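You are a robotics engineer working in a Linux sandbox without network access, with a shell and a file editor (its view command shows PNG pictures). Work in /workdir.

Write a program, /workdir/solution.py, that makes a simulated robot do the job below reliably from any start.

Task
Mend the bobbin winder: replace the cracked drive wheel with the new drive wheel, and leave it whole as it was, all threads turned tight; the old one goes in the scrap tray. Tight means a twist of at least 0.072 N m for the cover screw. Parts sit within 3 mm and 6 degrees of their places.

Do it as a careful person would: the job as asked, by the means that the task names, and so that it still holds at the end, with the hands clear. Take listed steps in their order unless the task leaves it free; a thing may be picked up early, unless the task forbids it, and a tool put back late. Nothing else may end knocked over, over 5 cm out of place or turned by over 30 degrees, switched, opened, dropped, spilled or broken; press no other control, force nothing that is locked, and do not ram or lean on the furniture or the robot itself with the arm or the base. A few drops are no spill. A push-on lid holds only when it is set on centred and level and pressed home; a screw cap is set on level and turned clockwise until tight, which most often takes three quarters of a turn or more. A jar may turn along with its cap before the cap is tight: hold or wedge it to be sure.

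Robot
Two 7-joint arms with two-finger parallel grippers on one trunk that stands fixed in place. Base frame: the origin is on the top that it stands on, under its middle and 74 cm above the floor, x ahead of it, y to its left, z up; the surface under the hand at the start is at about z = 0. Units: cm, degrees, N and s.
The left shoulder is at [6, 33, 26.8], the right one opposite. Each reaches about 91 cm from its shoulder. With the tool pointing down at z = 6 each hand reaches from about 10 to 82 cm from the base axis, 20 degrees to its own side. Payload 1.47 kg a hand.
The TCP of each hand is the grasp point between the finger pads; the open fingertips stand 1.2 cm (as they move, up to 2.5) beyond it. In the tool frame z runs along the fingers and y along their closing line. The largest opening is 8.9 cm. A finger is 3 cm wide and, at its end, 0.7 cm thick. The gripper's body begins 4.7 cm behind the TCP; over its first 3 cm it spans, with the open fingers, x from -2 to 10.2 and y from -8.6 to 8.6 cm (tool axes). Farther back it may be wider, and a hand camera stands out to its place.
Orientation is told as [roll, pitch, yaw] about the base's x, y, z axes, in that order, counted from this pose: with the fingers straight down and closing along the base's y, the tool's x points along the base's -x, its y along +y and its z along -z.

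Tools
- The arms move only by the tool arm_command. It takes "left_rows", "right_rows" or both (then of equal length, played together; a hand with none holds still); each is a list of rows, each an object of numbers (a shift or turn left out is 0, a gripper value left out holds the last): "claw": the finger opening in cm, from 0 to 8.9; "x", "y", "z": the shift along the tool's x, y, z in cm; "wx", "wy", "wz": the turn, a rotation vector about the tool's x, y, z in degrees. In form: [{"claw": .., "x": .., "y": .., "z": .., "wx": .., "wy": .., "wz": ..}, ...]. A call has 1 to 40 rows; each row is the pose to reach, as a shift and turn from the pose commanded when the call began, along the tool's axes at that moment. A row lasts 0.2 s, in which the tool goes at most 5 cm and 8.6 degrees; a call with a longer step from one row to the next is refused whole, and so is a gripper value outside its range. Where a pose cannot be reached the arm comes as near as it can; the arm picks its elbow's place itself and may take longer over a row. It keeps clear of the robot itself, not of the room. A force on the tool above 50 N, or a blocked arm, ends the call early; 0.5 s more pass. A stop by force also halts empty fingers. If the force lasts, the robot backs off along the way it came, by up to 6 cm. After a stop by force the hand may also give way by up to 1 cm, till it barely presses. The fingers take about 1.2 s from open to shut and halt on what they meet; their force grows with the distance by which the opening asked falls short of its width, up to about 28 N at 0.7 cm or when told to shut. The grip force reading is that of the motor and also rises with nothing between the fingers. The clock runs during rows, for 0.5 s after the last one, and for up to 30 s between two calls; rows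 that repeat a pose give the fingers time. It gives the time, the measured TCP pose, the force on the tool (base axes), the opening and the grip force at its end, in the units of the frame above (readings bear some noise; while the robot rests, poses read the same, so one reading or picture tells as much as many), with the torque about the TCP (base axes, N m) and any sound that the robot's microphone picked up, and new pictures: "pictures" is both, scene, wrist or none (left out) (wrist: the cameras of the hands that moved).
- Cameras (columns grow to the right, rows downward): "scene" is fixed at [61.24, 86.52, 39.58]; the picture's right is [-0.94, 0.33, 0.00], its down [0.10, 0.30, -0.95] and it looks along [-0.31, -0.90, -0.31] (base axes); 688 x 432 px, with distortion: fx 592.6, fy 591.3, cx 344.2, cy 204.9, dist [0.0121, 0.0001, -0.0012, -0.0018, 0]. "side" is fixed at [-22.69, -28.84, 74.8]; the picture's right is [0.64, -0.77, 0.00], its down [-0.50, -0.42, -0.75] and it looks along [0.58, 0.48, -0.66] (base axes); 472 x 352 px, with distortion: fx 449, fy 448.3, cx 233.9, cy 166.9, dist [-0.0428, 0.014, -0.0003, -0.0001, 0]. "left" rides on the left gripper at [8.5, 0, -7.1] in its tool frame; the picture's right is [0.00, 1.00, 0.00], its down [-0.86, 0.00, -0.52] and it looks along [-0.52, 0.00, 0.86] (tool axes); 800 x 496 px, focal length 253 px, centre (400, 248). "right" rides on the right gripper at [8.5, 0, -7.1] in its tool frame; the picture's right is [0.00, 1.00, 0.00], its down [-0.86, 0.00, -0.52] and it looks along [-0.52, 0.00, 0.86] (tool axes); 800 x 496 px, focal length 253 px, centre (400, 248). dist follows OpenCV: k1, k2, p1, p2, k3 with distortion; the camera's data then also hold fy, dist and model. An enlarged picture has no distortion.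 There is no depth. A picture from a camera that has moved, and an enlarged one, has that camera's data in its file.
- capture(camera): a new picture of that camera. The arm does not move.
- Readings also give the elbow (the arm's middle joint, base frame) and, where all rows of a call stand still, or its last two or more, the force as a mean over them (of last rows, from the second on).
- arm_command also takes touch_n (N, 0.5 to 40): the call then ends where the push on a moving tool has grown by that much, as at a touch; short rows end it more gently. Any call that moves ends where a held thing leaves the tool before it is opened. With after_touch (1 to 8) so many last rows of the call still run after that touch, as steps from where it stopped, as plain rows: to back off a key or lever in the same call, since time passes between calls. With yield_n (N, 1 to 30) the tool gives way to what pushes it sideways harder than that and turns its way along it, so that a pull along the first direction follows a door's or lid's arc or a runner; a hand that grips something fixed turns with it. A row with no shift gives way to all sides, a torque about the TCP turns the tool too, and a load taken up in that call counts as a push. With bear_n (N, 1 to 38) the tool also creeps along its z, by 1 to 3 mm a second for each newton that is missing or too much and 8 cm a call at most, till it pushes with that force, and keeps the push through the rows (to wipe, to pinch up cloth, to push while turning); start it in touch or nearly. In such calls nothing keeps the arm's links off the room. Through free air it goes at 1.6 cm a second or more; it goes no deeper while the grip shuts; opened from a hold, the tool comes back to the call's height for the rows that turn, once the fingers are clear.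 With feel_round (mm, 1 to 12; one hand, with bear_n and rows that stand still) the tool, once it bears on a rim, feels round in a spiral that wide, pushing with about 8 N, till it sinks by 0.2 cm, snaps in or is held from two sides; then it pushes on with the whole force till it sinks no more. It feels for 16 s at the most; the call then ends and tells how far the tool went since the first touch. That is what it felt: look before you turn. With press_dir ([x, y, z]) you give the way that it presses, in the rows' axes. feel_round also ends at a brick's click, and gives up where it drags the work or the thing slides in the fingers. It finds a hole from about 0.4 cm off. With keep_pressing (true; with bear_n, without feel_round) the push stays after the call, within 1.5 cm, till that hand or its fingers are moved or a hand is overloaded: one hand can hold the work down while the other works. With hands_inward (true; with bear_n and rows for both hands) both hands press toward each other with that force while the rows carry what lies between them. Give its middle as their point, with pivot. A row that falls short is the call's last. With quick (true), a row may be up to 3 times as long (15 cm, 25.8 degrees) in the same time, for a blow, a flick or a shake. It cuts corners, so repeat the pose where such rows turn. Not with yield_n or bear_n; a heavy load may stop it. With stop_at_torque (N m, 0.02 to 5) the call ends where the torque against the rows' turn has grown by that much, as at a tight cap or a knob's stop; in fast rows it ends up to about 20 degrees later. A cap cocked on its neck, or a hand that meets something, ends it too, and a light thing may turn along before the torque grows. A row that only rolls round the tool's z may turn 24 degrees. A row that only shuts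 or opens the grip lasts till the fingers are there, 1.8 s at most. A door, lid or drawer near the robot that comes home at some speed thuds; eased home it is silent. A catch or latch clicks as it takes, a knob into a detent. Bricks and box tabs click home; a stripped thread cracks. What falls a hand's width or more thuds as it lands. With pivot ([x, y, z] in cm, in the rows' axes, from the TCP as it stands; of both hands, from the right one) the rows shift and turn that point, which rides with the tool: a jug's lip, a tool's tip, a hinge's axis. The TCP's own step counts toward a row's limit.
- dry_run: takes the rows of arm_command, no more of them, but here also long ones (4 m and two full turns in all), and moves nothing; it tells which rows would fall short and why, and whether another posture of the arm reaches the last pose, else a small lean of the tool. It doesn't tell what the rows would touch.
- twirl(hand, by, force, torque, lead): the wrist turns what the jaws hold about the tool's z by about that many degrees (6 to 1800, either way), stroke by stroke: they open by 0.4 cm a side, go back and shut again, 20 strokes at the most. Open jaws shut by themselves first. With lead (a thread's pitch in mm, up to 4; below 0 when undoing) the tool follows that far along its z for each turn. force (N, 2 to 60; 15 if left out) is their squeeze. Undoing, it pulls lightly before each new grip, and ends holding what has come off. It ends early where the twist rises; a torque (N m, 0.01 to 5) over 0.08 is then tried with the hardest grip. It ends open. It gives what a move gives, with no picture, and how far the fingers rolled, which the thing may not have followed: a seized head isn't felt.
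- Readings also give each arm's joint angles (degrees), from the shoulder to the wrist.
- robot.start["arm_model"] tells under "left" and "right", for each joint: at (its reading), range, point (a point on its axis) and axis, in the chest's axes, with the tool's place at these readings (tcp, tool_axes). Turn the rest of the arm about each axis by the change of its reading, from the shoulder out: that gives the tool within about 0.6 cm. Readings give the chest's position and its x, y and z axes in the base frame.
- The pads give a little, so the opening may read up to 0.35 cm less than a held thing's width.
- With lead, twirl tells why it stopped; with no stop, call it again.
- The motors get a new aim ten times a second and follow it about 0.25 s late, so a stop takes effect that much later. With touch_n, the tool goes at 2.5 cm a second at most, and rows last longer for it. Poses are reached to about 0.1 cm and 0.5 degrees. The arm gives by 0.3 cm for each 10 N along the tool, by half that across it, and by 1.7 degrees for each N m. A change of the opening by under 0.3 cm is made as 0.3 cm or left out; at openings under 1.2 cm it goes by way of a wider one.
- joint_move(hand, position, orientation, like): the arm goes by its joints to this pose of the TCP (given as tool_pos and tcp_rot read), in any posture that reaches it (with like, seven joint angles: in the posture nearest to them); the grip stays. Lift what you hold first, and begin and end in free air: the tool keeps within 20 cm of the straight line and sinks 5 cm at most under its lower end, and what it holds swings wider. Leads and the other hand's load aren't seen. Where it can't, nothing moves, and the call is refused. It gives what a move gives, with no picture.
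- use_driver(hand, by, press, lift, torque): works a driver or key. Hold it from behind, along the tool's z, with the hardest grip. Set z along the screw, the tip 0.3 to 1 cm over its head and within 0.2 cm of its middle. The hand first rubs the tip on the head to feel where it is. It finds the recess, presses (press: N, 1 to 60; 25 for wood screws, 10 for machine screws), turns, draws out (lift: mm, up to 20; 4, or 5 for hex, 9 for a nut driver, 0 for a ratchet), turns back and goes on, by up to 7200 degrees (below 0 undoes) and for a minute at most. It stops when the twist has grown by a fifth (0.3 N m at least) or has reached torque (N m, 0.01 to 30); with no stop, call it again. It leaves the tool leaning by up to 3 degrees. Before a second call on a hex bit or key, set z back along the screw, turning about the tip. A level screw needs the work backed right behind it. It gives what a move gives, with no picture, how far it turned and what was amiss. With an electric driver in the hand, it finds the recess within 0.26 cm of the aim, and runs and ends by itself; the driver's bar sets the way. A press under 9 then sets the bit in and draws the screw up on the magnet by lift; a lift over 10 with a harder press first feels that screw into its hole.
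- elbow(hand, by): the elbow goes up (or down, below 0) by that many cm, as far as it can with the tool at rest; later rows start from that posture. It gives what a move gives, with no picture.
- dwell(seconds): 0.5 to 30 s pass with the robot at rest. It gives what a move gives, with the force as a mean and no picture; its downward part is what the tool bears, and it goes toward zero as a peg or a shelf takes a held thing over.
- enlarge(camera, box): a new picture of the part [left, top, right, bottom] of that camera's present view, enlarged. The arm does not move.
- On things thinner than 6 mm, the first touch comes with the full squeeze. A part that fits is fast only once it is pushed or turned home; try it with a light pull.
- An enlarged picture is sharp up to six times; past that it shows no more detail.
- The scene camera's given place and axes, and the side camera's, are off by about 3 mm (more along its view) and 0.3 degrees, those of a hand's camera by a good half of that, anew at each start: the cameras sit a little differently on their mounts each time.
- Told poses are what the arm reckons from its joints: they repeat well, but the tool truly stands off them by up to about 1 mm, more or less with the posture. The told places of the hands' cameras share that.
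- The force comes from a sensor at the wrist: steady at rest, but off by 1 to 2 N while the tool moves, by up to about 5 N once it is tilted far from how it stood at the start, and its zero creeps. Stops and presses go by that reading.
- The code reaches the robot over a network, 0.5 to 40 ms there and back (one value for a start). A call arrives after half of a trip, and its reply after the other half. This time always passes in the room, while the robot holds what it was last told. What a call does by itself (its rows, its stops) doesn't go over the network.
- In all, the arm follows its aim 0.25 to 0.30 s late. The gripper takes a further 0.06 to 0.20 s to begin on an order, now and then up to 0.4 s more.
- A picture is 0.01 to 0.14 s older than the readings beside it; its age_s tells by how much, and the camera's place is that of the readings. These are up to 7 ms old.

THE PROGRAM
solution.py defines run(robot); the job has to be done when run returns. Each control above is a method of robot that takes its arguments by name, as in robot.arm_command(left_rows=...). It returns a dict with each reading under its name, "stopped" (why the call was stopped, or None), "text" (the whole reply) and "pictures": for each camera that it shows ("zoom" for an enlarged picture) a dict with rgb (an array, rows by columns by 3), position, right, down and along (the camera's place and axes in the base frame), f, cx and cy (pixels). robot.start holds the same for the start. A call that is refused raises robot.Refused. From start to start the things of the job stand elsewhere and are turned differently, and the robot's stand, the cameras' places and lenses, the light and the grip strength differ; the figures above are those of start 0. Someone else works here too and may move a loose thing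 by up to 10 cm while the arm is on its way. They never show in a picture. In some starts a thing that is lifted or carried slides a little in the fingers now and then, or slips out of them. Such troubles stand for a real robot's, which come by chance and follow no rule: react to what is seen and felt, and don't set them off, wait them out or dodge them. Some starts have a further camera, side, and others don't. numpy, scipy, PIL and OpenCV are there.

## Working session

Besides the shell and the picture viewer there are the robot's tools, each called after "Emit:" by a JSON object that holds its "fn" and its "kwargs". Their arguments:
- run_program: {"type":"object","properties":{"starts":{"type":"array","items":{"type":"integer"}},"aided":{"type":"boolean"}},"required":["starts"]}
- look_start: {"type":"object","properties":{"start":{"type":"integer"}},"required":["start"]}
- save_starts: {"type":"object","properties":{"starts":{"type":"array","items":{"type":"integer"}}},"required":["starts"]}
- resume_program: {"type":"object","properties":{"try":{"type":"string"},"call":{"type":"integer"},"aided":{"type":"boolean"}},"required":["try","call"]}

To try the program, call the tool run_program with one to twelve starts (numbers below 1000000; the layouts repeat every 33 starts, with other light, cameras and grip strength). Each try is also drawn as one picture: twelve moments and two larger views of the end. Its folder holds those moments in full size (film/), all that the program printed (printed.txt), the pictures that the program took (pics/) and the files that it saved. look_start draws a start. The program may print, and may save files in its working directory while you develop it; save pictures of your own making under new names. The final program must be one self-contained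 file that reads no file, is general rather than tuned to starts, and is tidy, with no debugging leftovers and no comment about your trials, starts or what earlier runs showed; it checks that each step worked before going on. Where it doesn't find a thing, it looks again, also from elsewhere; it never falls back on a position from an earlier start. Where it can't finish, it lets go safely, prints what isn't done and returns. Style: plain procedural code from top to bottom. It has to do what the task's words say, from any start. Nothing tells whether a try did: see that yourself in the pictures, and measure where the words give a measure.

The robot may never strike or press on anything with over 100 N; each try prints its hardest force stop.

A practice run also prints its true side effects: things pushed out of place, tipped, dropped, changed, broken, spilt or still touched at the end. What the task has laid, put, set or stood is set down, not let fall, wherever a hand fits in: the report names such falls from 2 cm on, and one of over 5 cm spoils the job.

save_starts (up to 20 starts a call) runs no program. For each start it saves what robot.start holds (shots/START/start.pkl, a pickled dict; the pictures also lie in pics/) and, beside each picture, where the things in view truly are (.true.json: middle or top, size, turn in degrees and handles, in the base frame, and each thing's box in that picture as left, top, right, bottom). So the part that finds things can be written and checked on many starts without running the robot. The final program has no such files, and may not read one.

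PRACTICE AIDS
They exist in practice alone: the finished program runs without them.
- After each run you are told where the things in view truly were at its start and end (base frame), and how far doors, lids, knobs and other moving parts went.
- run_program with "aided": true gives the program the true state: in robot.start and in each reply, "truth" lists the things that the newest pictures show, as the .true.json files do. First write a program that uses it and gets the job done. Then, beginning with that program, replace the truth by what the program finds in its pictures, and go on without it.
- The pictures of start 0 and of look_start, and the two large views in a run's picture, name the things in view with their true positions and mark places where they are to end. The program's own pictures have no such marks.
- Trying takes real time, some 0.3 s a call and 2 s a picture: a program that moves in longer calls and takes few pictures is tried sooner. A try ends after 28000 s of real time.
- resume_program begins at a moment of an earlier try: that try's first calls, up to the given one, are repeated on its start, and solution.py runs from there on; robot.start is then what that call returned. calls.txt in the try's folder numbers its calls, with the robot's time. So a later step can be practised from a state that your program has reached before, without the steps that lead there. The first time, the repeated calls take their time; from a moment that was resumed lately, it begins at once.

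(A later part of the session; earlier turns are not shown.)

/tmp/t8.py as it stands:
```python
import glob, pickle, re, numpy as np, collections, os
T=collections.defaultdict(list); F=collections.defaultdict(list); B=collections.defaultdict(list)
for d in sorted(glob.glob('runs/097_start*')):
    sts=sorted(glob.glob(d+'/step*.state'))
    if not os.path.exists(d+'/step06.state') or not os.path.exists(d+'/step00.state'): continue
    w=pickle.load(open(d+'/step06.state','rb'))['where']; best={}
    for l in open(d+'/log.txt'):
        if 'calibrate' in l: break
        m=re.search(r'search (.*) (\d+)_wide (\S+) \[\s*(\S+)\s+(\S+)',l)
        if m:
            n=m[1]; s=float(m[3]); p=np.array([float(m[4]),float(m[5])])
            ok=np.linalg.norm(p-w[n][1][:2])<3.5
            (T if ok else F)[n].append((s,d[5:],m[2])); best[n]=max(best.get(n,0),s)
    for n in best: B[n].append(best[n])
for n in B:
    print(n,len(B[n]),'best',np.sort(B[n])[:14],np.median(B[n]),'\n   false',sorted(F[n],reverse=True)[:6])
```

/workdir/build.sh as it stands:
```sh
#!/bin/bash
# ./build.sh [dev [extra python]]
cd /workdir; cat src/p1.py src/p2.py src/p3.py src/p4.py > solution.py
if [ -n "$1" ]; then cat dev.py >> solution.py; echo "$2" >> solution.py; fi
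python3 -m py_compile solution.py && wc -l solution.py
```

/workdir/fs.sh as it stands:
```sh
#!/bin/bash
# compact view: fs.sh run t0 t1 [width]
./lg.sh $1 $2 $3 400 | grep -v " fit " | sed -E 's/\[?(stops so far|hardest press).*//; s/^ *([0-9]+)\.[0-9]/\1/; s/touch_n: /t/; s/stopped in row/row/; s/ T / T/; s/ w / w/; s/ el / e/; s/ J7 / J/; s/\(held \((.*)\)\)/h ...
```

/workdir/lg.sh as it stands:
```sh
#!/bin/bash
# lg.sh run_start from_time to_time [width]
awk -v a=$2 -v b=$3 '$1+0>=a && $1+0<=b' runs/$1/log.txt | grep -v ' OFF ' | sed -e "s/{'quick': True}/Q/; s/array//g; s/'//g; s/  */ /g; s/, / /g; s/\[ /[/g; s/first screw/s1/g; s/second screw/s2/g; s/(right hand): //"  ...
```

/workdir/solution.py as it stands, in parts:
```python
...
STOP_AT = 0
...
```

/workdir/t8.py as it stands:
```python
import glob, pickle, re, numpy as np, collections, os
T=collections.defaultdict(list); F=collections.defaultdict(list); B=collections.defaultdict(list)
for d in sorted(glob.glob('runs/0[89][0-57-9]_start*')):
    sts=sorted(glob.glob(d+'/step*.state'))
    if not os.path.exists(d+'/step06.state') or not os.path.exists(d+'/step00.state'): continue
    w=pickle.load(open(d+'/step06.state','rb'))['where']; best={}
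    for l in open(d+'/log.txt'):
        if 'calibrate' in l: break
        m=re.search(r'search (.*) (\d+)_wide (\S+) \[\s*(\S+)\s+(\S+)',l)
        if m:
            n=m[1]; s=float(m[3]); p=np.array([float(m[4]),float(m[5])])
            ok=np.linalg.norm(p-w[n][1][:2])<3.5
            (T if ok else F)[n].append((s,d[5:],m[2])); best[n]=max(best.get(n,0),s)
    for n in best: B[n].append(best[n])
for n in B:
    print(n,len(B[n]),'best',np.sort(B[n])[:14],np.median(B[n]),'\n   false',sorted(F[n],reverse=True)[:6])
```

Emit:
{"fn": "run_program", "kwargs": {"starts": [198,234,239,212,229,207,208,209,210,214,215,216]}}

```text
start 198: the program ran to its end; ended at 794 s after 583 calls; force stops 0; side effects: none; picture: runs/097_start198/film.png
truly, at the start (base frame, cm): bobbin winder middle [18.6, 1.2, 5.5], turned -88.0 degrees; new drive wheel middle [41.3, 9.1, 1.1], turned -4.0 degrees; wheel cover middle [18.5, 4.2, 6.9], turned -88.0 degrees; bobbin middle [18.5, 4.2, 10.0], turned -88.0 degrees; cover screw middle [18.4, 8.6, 8.0], turned -88.0 degrees; cover screw middle [18.6, -0.2, 8.0], turned -88.0 degrees; bobbin collar middle [18.5, 4.2, 9.0], turned -88.0 degrees; scrap top [35.8, 27.7, 0.4], turned -109.0 degrees; leaflet middle [56.7, 11.9, 13.3], turned -93.0 degrees; cross screwdriver middle [34.1, -24.1, 7.8], turned -90.0 degrees; scrap tray middle [35.8, 27.7, 1.1], turned -109.0 degrees
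truly, at the end (base frame, cm): bobbin winder middle [18.6, 1.2, 5.5], turned -89.0 degrees; new drive wheel middle [18.5, 4.2, 6.9], turned 23.0 degrees; wheel cover middle [18.6, 4.2, 6.9], turned -89.0 degrees; bobbin middle [18.5, 4.2, 10.0], turned -96.0 degrees; cover screw middle [18.4, 8.6, 8.0], turned -24.0 degrees; cover screw middle [18.6, -0.2, 8.0], turned -26.0 degrees; bobbin collar middle [18.5, 4.2, 9.0], turned 106.0 degrees; cracked drive wheel middle [35.7, 27.8, 1.5], turned -95.0 degrees; scrap top [35.8, 27.7, 0.4], turned -109.0 degrees; cross screwdriver middle [34.1, -24.0, 7.8], turned -90.0 degrees; scrap tray middle [35.8, 27.7, 1.1], turned -109.0 degrees; leaflet middle [56.7, 11.9, 13.3], turned -93.0 degrees
The bobbin winder is mended.
t 793.9 cpu 68

start 234: the program ran to its end; ended at 803 s after 573 calls; force stops 0; side effects: none; picture: runs/097_start234/film.png
truly, at the start (base frame, cm): bobbin winder middle [31.3, -11.2, 5.5], turned -47.0 degrees; new drive wheel middle [28.4, -32.7, 1.1], turned 72.0 degrees; wheel cover middle [29.2, -9.0, 6.9], turned -47.0 degrees; bobbin middle [29.2, -9.0, 10.0], turned -47.0 degrees; cover screw middle [32.2, -12.3, 8.0], turned -47.0 degrees; bobbin collar middle [29.2, -9.0, 9.0], turned -47.0 degrees; scrap top [15.6, -16.6, 0.4], turned -53.0 degrees; cross screwdriver middle [51.9, -30.0, 7.8], turned -41.0 degrees; leaflet middle [51.2, 4.9, 13.3], turned -44.0 degrees
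truly, at the end (base frame, cm): bobbin winder middle [31.2, -11.4, 5.5], turned -47.0 degrees; new drive wheel middle [29.2, -9.2, 6.9], turned 179.0 degrees; wheel cover middle [29.2, -9.1, 6.9], turned -47.0 degrees; bobbin middle [29.2, -9.2, 10.0], turned -54.0 degrees; cover screw middle [26.2, -6.0, 8.0], turned -5.0 degrees; cover screw middle [32.2, -12.4, 8.0], turned 31.0 degrees; bobbin collar middle [29.2, -9.2, 9.0], turned 15.0 degrees; cracked drive wheel middle [15.6, -16.6, 1.5], turned -95.0 degrees; scrap top [15.6, -16.6, 0.4], turned -53.0 degrees; scrap tray middle [15.6, -16.6, 1.1], turned -53.0 degrees; leaflet middle [51.2, 4.9, 13.3], turned -44.0 degrees; cross screwdriver middle [51.6, -30.0, 7.8], turned -31.0 degrees
The bobbin winder is mended.
t 803.4 cpu 85

start 239: the program ran to its end; ended at 794 s after 576 calls; force stops 0; side effects: none; picture: runs/097_start239/film.png
truly, at the start (base frame, cm): bobbin winder middle [34.6, -17.0, 5.5], turned -3.0 degrees; new drive wheel middle [38.2, -45.8, 1.1], turned 40.0 degrees; wheel cover middle [31.6, -16.8, 6.9], turned -3.0 degrees; bobbin middle [31.6, -16.8, 10.0], turned -3.0 degrees; cover screw middle [27.2, -16.6, 8.0], turned -3.0 degrees; cover screw middle [36.0, -17.0, 8.0], turned -3.0 degrees; bobbin collar middle [31.6, -16.8, 9.0], turned -3.0 degrees; scrap top [16.9, -3.8, 0.4], turned -58.0 degrees; cross screwdriver middle [51.2, -29.6, 7.8], turned -42.0 degrees; leaflet middle [47.0, 11.9, 13.3], turned -39.0 degrees; scrap tray middle [16.9, -3.8, 1.1], turned -58.0 degrees
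truly, at the end (base frame, cm): bobbin winder middle [34.6, -17.0, 5.5], turned -3.0 degrees; new drive wheel middle [31.6, -16.9, 6.9], turned 84.0 degrees; wheel cover middle [31.5, -16.8, 6.9], turned -3.0 degrees; bobbin middle [31.6, -16.9, 10.0], turned -11.0 degrees; cover screw middle [27.2, -16.6, 8.0], turned 55.0 degrees; cover screw middle [36.0, -17.0, 8.0], turned 92.0 degrees; bobbin collar middle [31.6, -16.8, 9.0], turned 55.0 degrees; cracked drive wheel middle [17.0, -3.7, 1.5], turned 37.0 degrees; scrap top [17.0, -3.8, 0.4], turned -58.0 degrees; cross screwdriver middle [51.1, -29.4, 7.8], turned -42.0 degrees; scrap tray middle [17.0, -3.8, 1.1], turned -58.0 degrees; leaflet middle [47.0, 11.9, 13.3], turned -39.0 degrees
The bobbin winder is mended.
t 794.1 cpu 105

start 212: the program ran to its end; ended at 790 s after 586 calls; force stops 0; side effects: none; picture: runs/097_start212/film.png
truly, at the start (base frame, cm): bobbin winder middle [23.5, -8.6, 5.5], turned -2.0 degrees; new drive wheel middle [26.7, -28.1, 1.1], turned -121.0 degrees; wheel cover middle [20.5, -8.5, 6.9], turned -2.0 degrees; bobbin middle [20.5, -8.5, 10.0], turned -2.0 degrees; cover screw middle [16.1, -8.3, 8.0], turned -2.0 degrees; cover screw middle [24.9, -8.7, 8.0], turned -2.0 degrees; bobbin collar middle [20.5, -8.5, 9.0], turned -2.0 degrees; scrap top [11.4, 14.0, 0.4], turned -82.0 degrees; cross screwdriver middle [42.5, -24.9, 7.8], turned -46.0 degrees; leaflet middle [44.6, 3.1, 13.3], turned -47.0 degrees; scrap tray middle [11.4, 14.0, 1.1], turned -82.0 degrees
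truly, at the end (base frame, cm): bobbin winder middle [23.5, -8.6, 5.5], turned -2.0 degrees; new drive wheel middle [20.6, -8.5, 6.9], turned -118.0 degrees; wheel cover middle [20.5, -8.5, 6.9], turned -3.0 degrees; bobbin middle [20.5, -8.5, 10.0], turned -6.0 degrees; cover screw middle [16.1, -8.4, 8.0], turned 116.0 degrees; cover screw middle [24.9, -8.7, 8.0], turned 48.0 degrees; bobbin collar middle [20.5, -8.5, 9.0], turned 30.0 degrees; cracked drive wheel middle [11.4, 13.9, 1.5], turned 57.0 degrees; scrap top [11.4, 14.0, 0.4], turned -82.0 degrees; leaflet middle [44.6, 3.1, 13.3], turned -47.0 degrees; cross screwdriver middle [42.7, -25.1, 7.8], turned -46.0 degrees; scrap tray middle [11.4, 14.0, 1.1], turned -82.0 degrees
The bobbin winder is mended.
t 790.3 cpu 92

start 229: the program ran to its end; ended at 833 s after 593 calls; force stops 0; side effects: none; picture: runs/097_start229/film.png
truly, at the start (base frame, cm): bobbin winder middle [23.6, -19.5, 5.5], turned -99.0 degrees; new drive wheel middle [28.4, -38.7, 1.1], turned 54.0 degrees; wheel cover middle [24.1, -16.5, 6.9], turned -99.0 degrees; bobbin middle [24.1, -16.5, 10.0], turned -99.0 degrees; cover screw middle [24.7, -12.2, 8.0], turned -99.0 degrees; cover screw middle [23.4, -20.9, 8.0], turned -99.0 degrees; bobbin collar middle [24.1, -16.5, 9.0], turned -99.0 degrees; scrap top [14.7, 6.2, 0.4], turned -65.0 degrees; leaflet middle [49.4, -5.0, 13.3], turned -60.0 degrees; cross screwdriver middle [48.3, -32.7, 7.8], turned -51.0 degrees; scrap tray middle [14.7, 6.2, 1.1], turned -65.0 degrees
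truly, at the end (base frame, cm): bobbin winder middle [22.8, -19.7, 5.5], turned -98.0 degrees; new drive wheel middle [23.2, -16.8, 6.9], turned 130.0 degrees; wheel cover middle [23.2, -16.7, 6.9], turned -99.0 degrees; bobbin middle [23.2, -16.7, 10.0], turned -103.0 degrees; cover screw middle [23.8, -12.4, 8.0], turned -36.0 degrees; cover screw middle [22.6, -21.1, 8.0], turned -29.0 degrees; bobbin collar middle [23.2, -16.8, 9.0], turned 1.0 degrees; cracked drive wheel middle [14.7, 6.2, 1.5], turned -77.0 degrees; scrap top [14.7, 6.2, 0.4], turned -65.0 degrees; leaflet middle [49.4, -5.0, 13.3], turned -60.0 degrees; cross screwdriver middle [47.9, -32.8, 7.8], turned -50.0 degrees; scrap tray middle [14.7, 6.2, 1.1], turned -65.0 degrees
The bobbin winder is mended.
t 833.2 cpu 75

start 207: the program ran to its end; ended at 802 s after 593 calls; force stops 0; side effects: none; picture: runs/097_start207/film.png
truly, at the start (base frame, cm): bobbin winder middle [20.2, -21.0, 5.5], turned -74.0 degrees; new drive wheel middle [32.8, -12.4, 1.1], turned 27.0 degrees; wheel cover middle [19.3, -18.1, 6.9], turned -74.0 degrees; bobbin middle [19.3, -18.1, 10.0], turned -74.0 degrees; cover screw middle [18.1, -13.9, 8.0], turned -74.0 degrees; cover screw middle [20.5, -22.3, 8.0], turned -74.0 degrees; bobbin collar middle [19.3, -18.1, 9.0], turned -74.0 degrees; scrap top [28.2, 1.5, 0.4], turned 137.0 degrees; leaflet middle [57.4, -1.3, 13.3], turned -49.0 degrees; scrap tray middle [28.2, 1.5, 1.1], turned 137.0 degrees; cross screwdriver middle [52.0, -28.2, 7.8], turned -45.0 degrees
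truly, at the end (base frame, cm): bobbin winder middle [20.2, -21.0, 5.5], turned -74.0 degrees; new drive wheel middle [19.3, -18.1, 6.9], turned 67.0 degrees; wheel cover middle [19.4, -18.2, 6.9], turned -74.0 degrees; bobbin middle [19.3, -18.1, 10.0], turned -64.0 degrees; cover screw middle [18.1, -13.9, 8.0], turned 2.0 degrees; cover screw middle [20.6, -22.3, 8.0], turned 22.0 degrees; bobbin collar middle [19.3, -18.1, 9.0], turned 65.0 degrees; cracked drive wheel middle [28.0, 1.4, 1.5], turned -96.0 degrees; scrap top [28.2, 1.5, 0.4], turned 137.0 degrees; scrap tray middle [28.2, 1.5, 1.1], turned 137.0 degrees; cross screwdriver middle [51.9, -28.0, 7.8], turned -40.0 degrees; leaflet middle [57.4, -1.3, 13.3], turned -49.0 degrees
The bobbin winder is mended.
t 802.1 cpu 100

start 208: the program ran to its end; ended at 911 s after 651 calls; force stops 0; side effects: none; picture: runs/097_start208/film.png
truly, at the start (base frame, cm): bobbin winder middle [17.1, -19.7, 5.5], turned -49.0 degrees; new drive wheel middle [42.1, -38.2, 1.1], turned -156.0 degrees; wheel cover middle [15.1, -17.5, 6.9], turned -49.0 degrees; bobbin middle [15.1, -17.5, 10.0], turned -49.0 degrees; cover screw middle [12.2, -14.2, 8.0], turned -49.0 degrees; cover screw middle [18.0, -20.8, 8.0], turned -49.0 degrees; bobbin collar middle [15.1, -17.5, 9.0], turned -49.0 degrees; scrap top [24.1, -5.8, 0.4], turned -30.0 degrees; leaflet middle [50.7, 2.9, 13.3], turned -59.0 degrees; scrap tray middle [24.1, -5.8, 1.1], turned -30.0 degrees; cross screwdriver middle [54.9, -30.6, 7.8], turned -40.0 degrees
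truly, at the end (base frame, cm): bobbin winder middle [17.2, -20.0, 5.5], turned -48.0 degrees; new drive wheel middle [15.2, -17.7, 6.9], turned -161.0 degrees; wheel cover middle [15.2, -17.7, 6.9], turned -49.0 degrees; bobbin middle [15.2, -17.8, 10.0], turned -58.0 degrees; cover screw middle [12.3, -14.4, 8.0], turned 32.0 degrees; cover screw middle [18.1, -21.0, 8.0], turned 28.0 degrees; bobbin collar middle [15.2, -17.7, 9.0], turned 71.0 degrees; cracked drive wheel middle [24.3, -5.7, 1.5], turned -95.0 degrees; scrap top [24.2, -5.7, 0.4], turned -31.0 degrees; scrap tray middle [24.2, -5.7, 1.1], turned -31.0 degrees; leaflet middle [50.7, 2.9, 13.3], turned -59.0 degrees; cross screwdriver middle [55.0, -30.7, 7.8], turned -33.0 degrees
Trying again: the new wheel does not go down to its seat.
  t 458.6 step 8
The bobbin winder is mended.
t 910.5 cpu 94

start 209: the program ran to its end; ended at 794 s after 583 calls; force stops 0; side effects: none; picture: runs/097_start209/film.png
truly, at the start (base frame, cm): bobbin winder middle [37.0, -19.7, 5.5], turned -36.0 degrees; new drive wheel middle [47.0, -39.3, 1.1], turned 64.0 degrees; wheel cover middle [34.6, -18.0, 6.9], turned -36.0 degrees; bobbin middle [34.6, -18.0, 10.0], turned -36.0 degrees; cover screw middle [31.0, -15.4, 8.0], turned -36.0 degrees; cover screw middle [38.2, -20.6, 8.0], turned -36.0 degrees; bobbin collar middle [34.6, -18.0, 9.0], turned -36.0 degrees; scrap top [19.2, -4.5, 0.4], turned -66.0 degrees; leaflet middle [48.9, -2.3, 13.3], turned -34.0 degrees; cross screwdriver middle [53.9, -29.1, 7.8], turned -40.0 degrees; scrap tray middle [19.2, -4.5, 1.1], turned -66.0 degrees
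truly, at the end (base frame, cm): bobbin winder middle [37.0, -19.8, 5.5], turned -35.0 degrees; new drive wheel middle [34.6, -18.1, 6.9], turned 74.0 degrees; wheel cover middle [34.5, -18.0, 6.9], turned -36.0 degrees; bobbin middle [34.6, -18.1, 10.0], turned -33.0 degrees; cover screw middle [31.0, -15.5, 8.0], turned 45.0 degrees; cover screw middle [38.1, -20.6, 8.0], turned 17.0 degrees; bobbin collar middle [34.6, -18.1, 9.0], turned -11.0 degrees; cracked drive wheel middle [19.2, -4.6, 1.5], turned 35.0 degrees; scrap top [19.2, -4.4, 0.4], turned -66.0 degrees; cross screwdriver middle [54.0, -29.2, 7.8], turned -34.0 degrees; leaflet middle [48.9, -2.3, 13.3], turned -34.0 degrees; scrap tray middle [19.2, -4.4, 1.1], turned -66.0 degrees
The bobbin winder is mended.
t 794.3 cpu 64

start 210: the program ran to its end; ended at 797 s after 603 calls; force stops 0; side effects: none; picture: runs/097_start210/film.png
truly, at the start (base frame, cm): bobbin winder middle [32.9, -13.7, 5.5], turned -4.0 degrees; new drive wheel middle [40.5, -38.9, 1.1], turned -108.0 degrees; wheel cover middle [29.9, -13.4, 6.9], turned -4.0 degrees; bobbin middle [29.9, -13.4, 10.0], turned -4.0 degrees; cover screw middle [25.5, -13.1, 8.0], turned -4.0 degrees; cover screw middle [34.3, -13.8, 8.0], turned -4.0 degrees; bobbin collar middle [29.9, -13.4, 9.0], turned -4.0 degrees; scrap top [16.5, -2.0, 0.4], turned -27.0 degrees; leaflet middle [52.5, 9.0, 13.3], turned -30.0 degrees; cross screwdriver middle [52.3, -24.5, 7.8], turned -38.0 degrees
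truly, at the end (base frame, cm): bobbin winder middle [32.9, -13.8, 5.5], turned -5.0 degrees; new drive wheel middle [29.9, -13.6, 6.9], turned -68.0 degrees; wheel cover middle [29.9, -13.5, 6.9], turned -6.0 degrees; bobbin middle [29.8, -13.6, 10.0], turned -2.0 degrees; cover screw middle [25.5, -13.2, 8.0], turned 21.0 degrees; cover screw middle [34.3, -14.0, 8.0], turned 65.0 degrees; bobbin collar middle [29.9, -13.6, 9.0], turned 67.0 degrees; cracked drive wheel middle [16.6, -2.1, 1.5], turned 35.0 degrees; scrap top [16.5, -2.0, 0.4], turned -27.0 degrees; cross screwdriver middle [52.4, -24.5, 7.8], turned -38.0 degrees; scrap tray middle [16.5, -2.0, 1.1], turned -27.0 degrees; leaflet middle [52.5, 9.0, 13.3], turned -30.0 degrees
Trying again: the cover slipped out of the fingers.
  t 341.4 step 6
The bobbin winder is mended.
t 797.0 cpu 61

start 214: the program ran to its end; ended at 769 s after 579 calls; force stops 0; side effects: none; picture: runs/097_start214/film.png
truly, at the start (base frame, cm): bobbin winder middle [20.0, -18.9, 5.5], turned -92.0 degrees; new drive wheel middle [35.0, -32.3, 1.1], turned 44.0 degrees; wheel cover middle [20.1, -15.9, 6.9], turned -92.0 degrees; bobbin middle [20.1, -15.9, 10.0], turned -92.0 degrees; cover screw middle [20.3, -11.5, 8.0], turned -92.0 degrees; cover screw middle [19.9, -20.3, 8.0], turned -92.0 degrees; bobbin collar middle [20.1, -15.9, 9.0], turned -92.0 degrees; scrap top [26.7, 8.9, 0.4], turned -70.0 degrees; cross screwdriver middle [50.2, -32.8, 7.8], turned -51.0 degrees; leaflet middle [54.6, -9.0, 13.3], turned -42.0 degrees; scrap tray middle [26.7, 8.9, 1.1], turned -70.0 degrees
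truly, at the end (base frame, cm): bobbin winder middle [20.0, -18.9, 5.5], turned -92.0 degrees; new drive wheel middle [20.1, -16.0, 6.9], turned 107.0 degrees; wheel cover middle [20.1, -16.0, 6.9], turned -93.0 degrees; bobbin middle [20.1, -15.9, 10.0], turned -85.0 degrees; cover screw middle [20.2, -11.5, 8.0], turned -6.0 degrees; cover screw middle [19.9, -20.3, 8.0], turned -37.0 degrees; bobbin collar middle [20.1, -15.9, 9.0], turned 14.0 degrees; cracked drive wheel middle [27.0, 8.8, 1.5], turned -96.0 degrees; scrap top [26.7, 8.9, 0.4], turned -70.0 degrees; scrap tray middle [26.7, 8.9, 1.1], turned -70.0 degrees; cross screwdriver middle [50.3, -32.8, 7.8], turned -50.0 degrees; leaflet middle [54.6, -9.0, 13.3], turned -42.0 degrees
The bobbin winder is mended.
t 768.6 cpu 51

start 215: the program ran to its end; ended at 843 s after 622 calls; force stops 0; side effects: none; picture: runs/097_start215/film.png
truly, at the start (base frame, cm): bobbin winder middle [15.1, -19.0, 5.5], turned -25.0 degrees; new drive wheel middle [35.4, -14.0, 1.1], turned -37.0 degrees; wheel cover middle [12.4, -17.7, 6.9], turned -25.0 degrees; bobbin middle [12.4, -17.7, 10.0], turned -25.0 degrees; cover screw middle [8.4, -15.9, 8.0], turned -25.0 degrees; cover screw middle [16.4, -19.6, 8.0], turned -25.0 degrees; bobbin collar middle [12.4, -17.7, 9.0], turned -25.0 degrees; scrap top [21.1, 5.4, 0.4], turned 44.0 degrees; leaflet middle [48.8, 3.6, 13.3], turned -55.0 degrees; cross screwdriver middle [46.7, -30.5, 7.8], turned -51.0 degrees; scrap tray middle [21.1, 5.4, 1.1], turned 44.0 degrees
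truly, at the end (base frame, cm): bobbin winder middle [15.1, -19.1, 5.5], turned -25.0 degrees; new drive wheel middle [12.3, -17.9, 6.9], turned 53.0 degrees; wheel cover middle [12.4, -17.8, 6.9], turned -25.0 degrees; bobbin middle [12.4, -17.9, 10.0], turned -33.0 degrees; cover screw middle [8.3, -16.0, 8.0], turned 67.0 degrees; cover screw middle [16.3, -19.7, 8.0], turned 51.0 degrees; bobbin collar middle [12.3, -17.9, 9.0], turned -122.0 degrees; cracked drive wheel middle [21.1, 5.4, 1.5], turned -76.0 degrees; scrap top [21.1, 5.4, 0.4], turned 44.0 degrees; scrap tray middle [21.1, 5.4, 1.1], turned 44.0 degrees; cross screwdriver middle [46.8, -30.5, 7.8], turned -51.0 degrees; leaflet middle [48.8, 3.6, 13.3], turned -55.0 degrees
The bobbin winder is mended.
t 842.5 cpu 110

start 216: the program ran to its end; ended at 927 s after 711 calls; force stops 0; side effects: none; picture: runs/097_start216/film.png
truly, at the start (base frame, cm): bobbin winder middle [27.3, -23.9, 5.5], turned -105.0 degrees; new drive wheel middle [9.7, -16.5, 1.1], turned -28.0 degrees; wheel cover middle [28.1, -21.0, 6.9], turned -105.0 degrees; bobbin middle [28.1, -21.0, 10.0], turned -105.0 degrees; cover screw middle [29.3, -16.8, 8.0], turned -105.0 degrees; cover screw middle [26.9, -25.3, 8.0], turned -105.0 degrees; bobbin collar middle [28.1, -21.0, 9.0], turned -105.0 degrees; scrap top [20.9, -2.6, 0.4], turned 34.0 degrees; cross screwdriver middle [24.0, -46.9, 7.8], turned -89.0 degrees; leaflet middle [49.9, -17.9, 13.3], turned -90.0 degrees; scrap tray middle [20.9, -2.6, 1.1], turned 34.0 degrees
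truly, at the end (base frame, cm): bobbin winder middle [27.1, -24.1, 5.5], turned -107.0 degrees; new drive wheel middle [28.0, -21.2, 6.9], turned -62.0 degrees; wheel cover middle [27.9, -21.2, 6.9], turned -107.0 degrees; bobbin middle [27.9, -21.2, 10.0], turned -92.0 degrees; cover screw middle [29.2, -17.0, 8.0], turned -54.0 degrees; cover screw middle [26.7, -25.4, 8.0], turned 173.0 degrees; bobbin collar middle [27.9, -21.2, 9.0], turned 69.0 degrees; cracked drive wheel middle [21.0, -2.6, 1.5], turned -95.0 degrees; scrap top [20.9, -2.6, 0.4], turned 34.0 degrees; leaflet middle [49.9, -17.9, 13.3], turned -90.0 degrees; cross screwdriver middle [24.0, -47.1, 7.8], turned -89.0 degrees; scrap tray middle [20.9, -2.6, 1.1], turned 34.0 degrees
Trying again: the fingers do not get down round the collar.
  t 120.0 step 3
Trying again: the first screw does not come free.
  t 281.4 step 4
The bobbin winder is mended.
t 927.0 cpu 115
```

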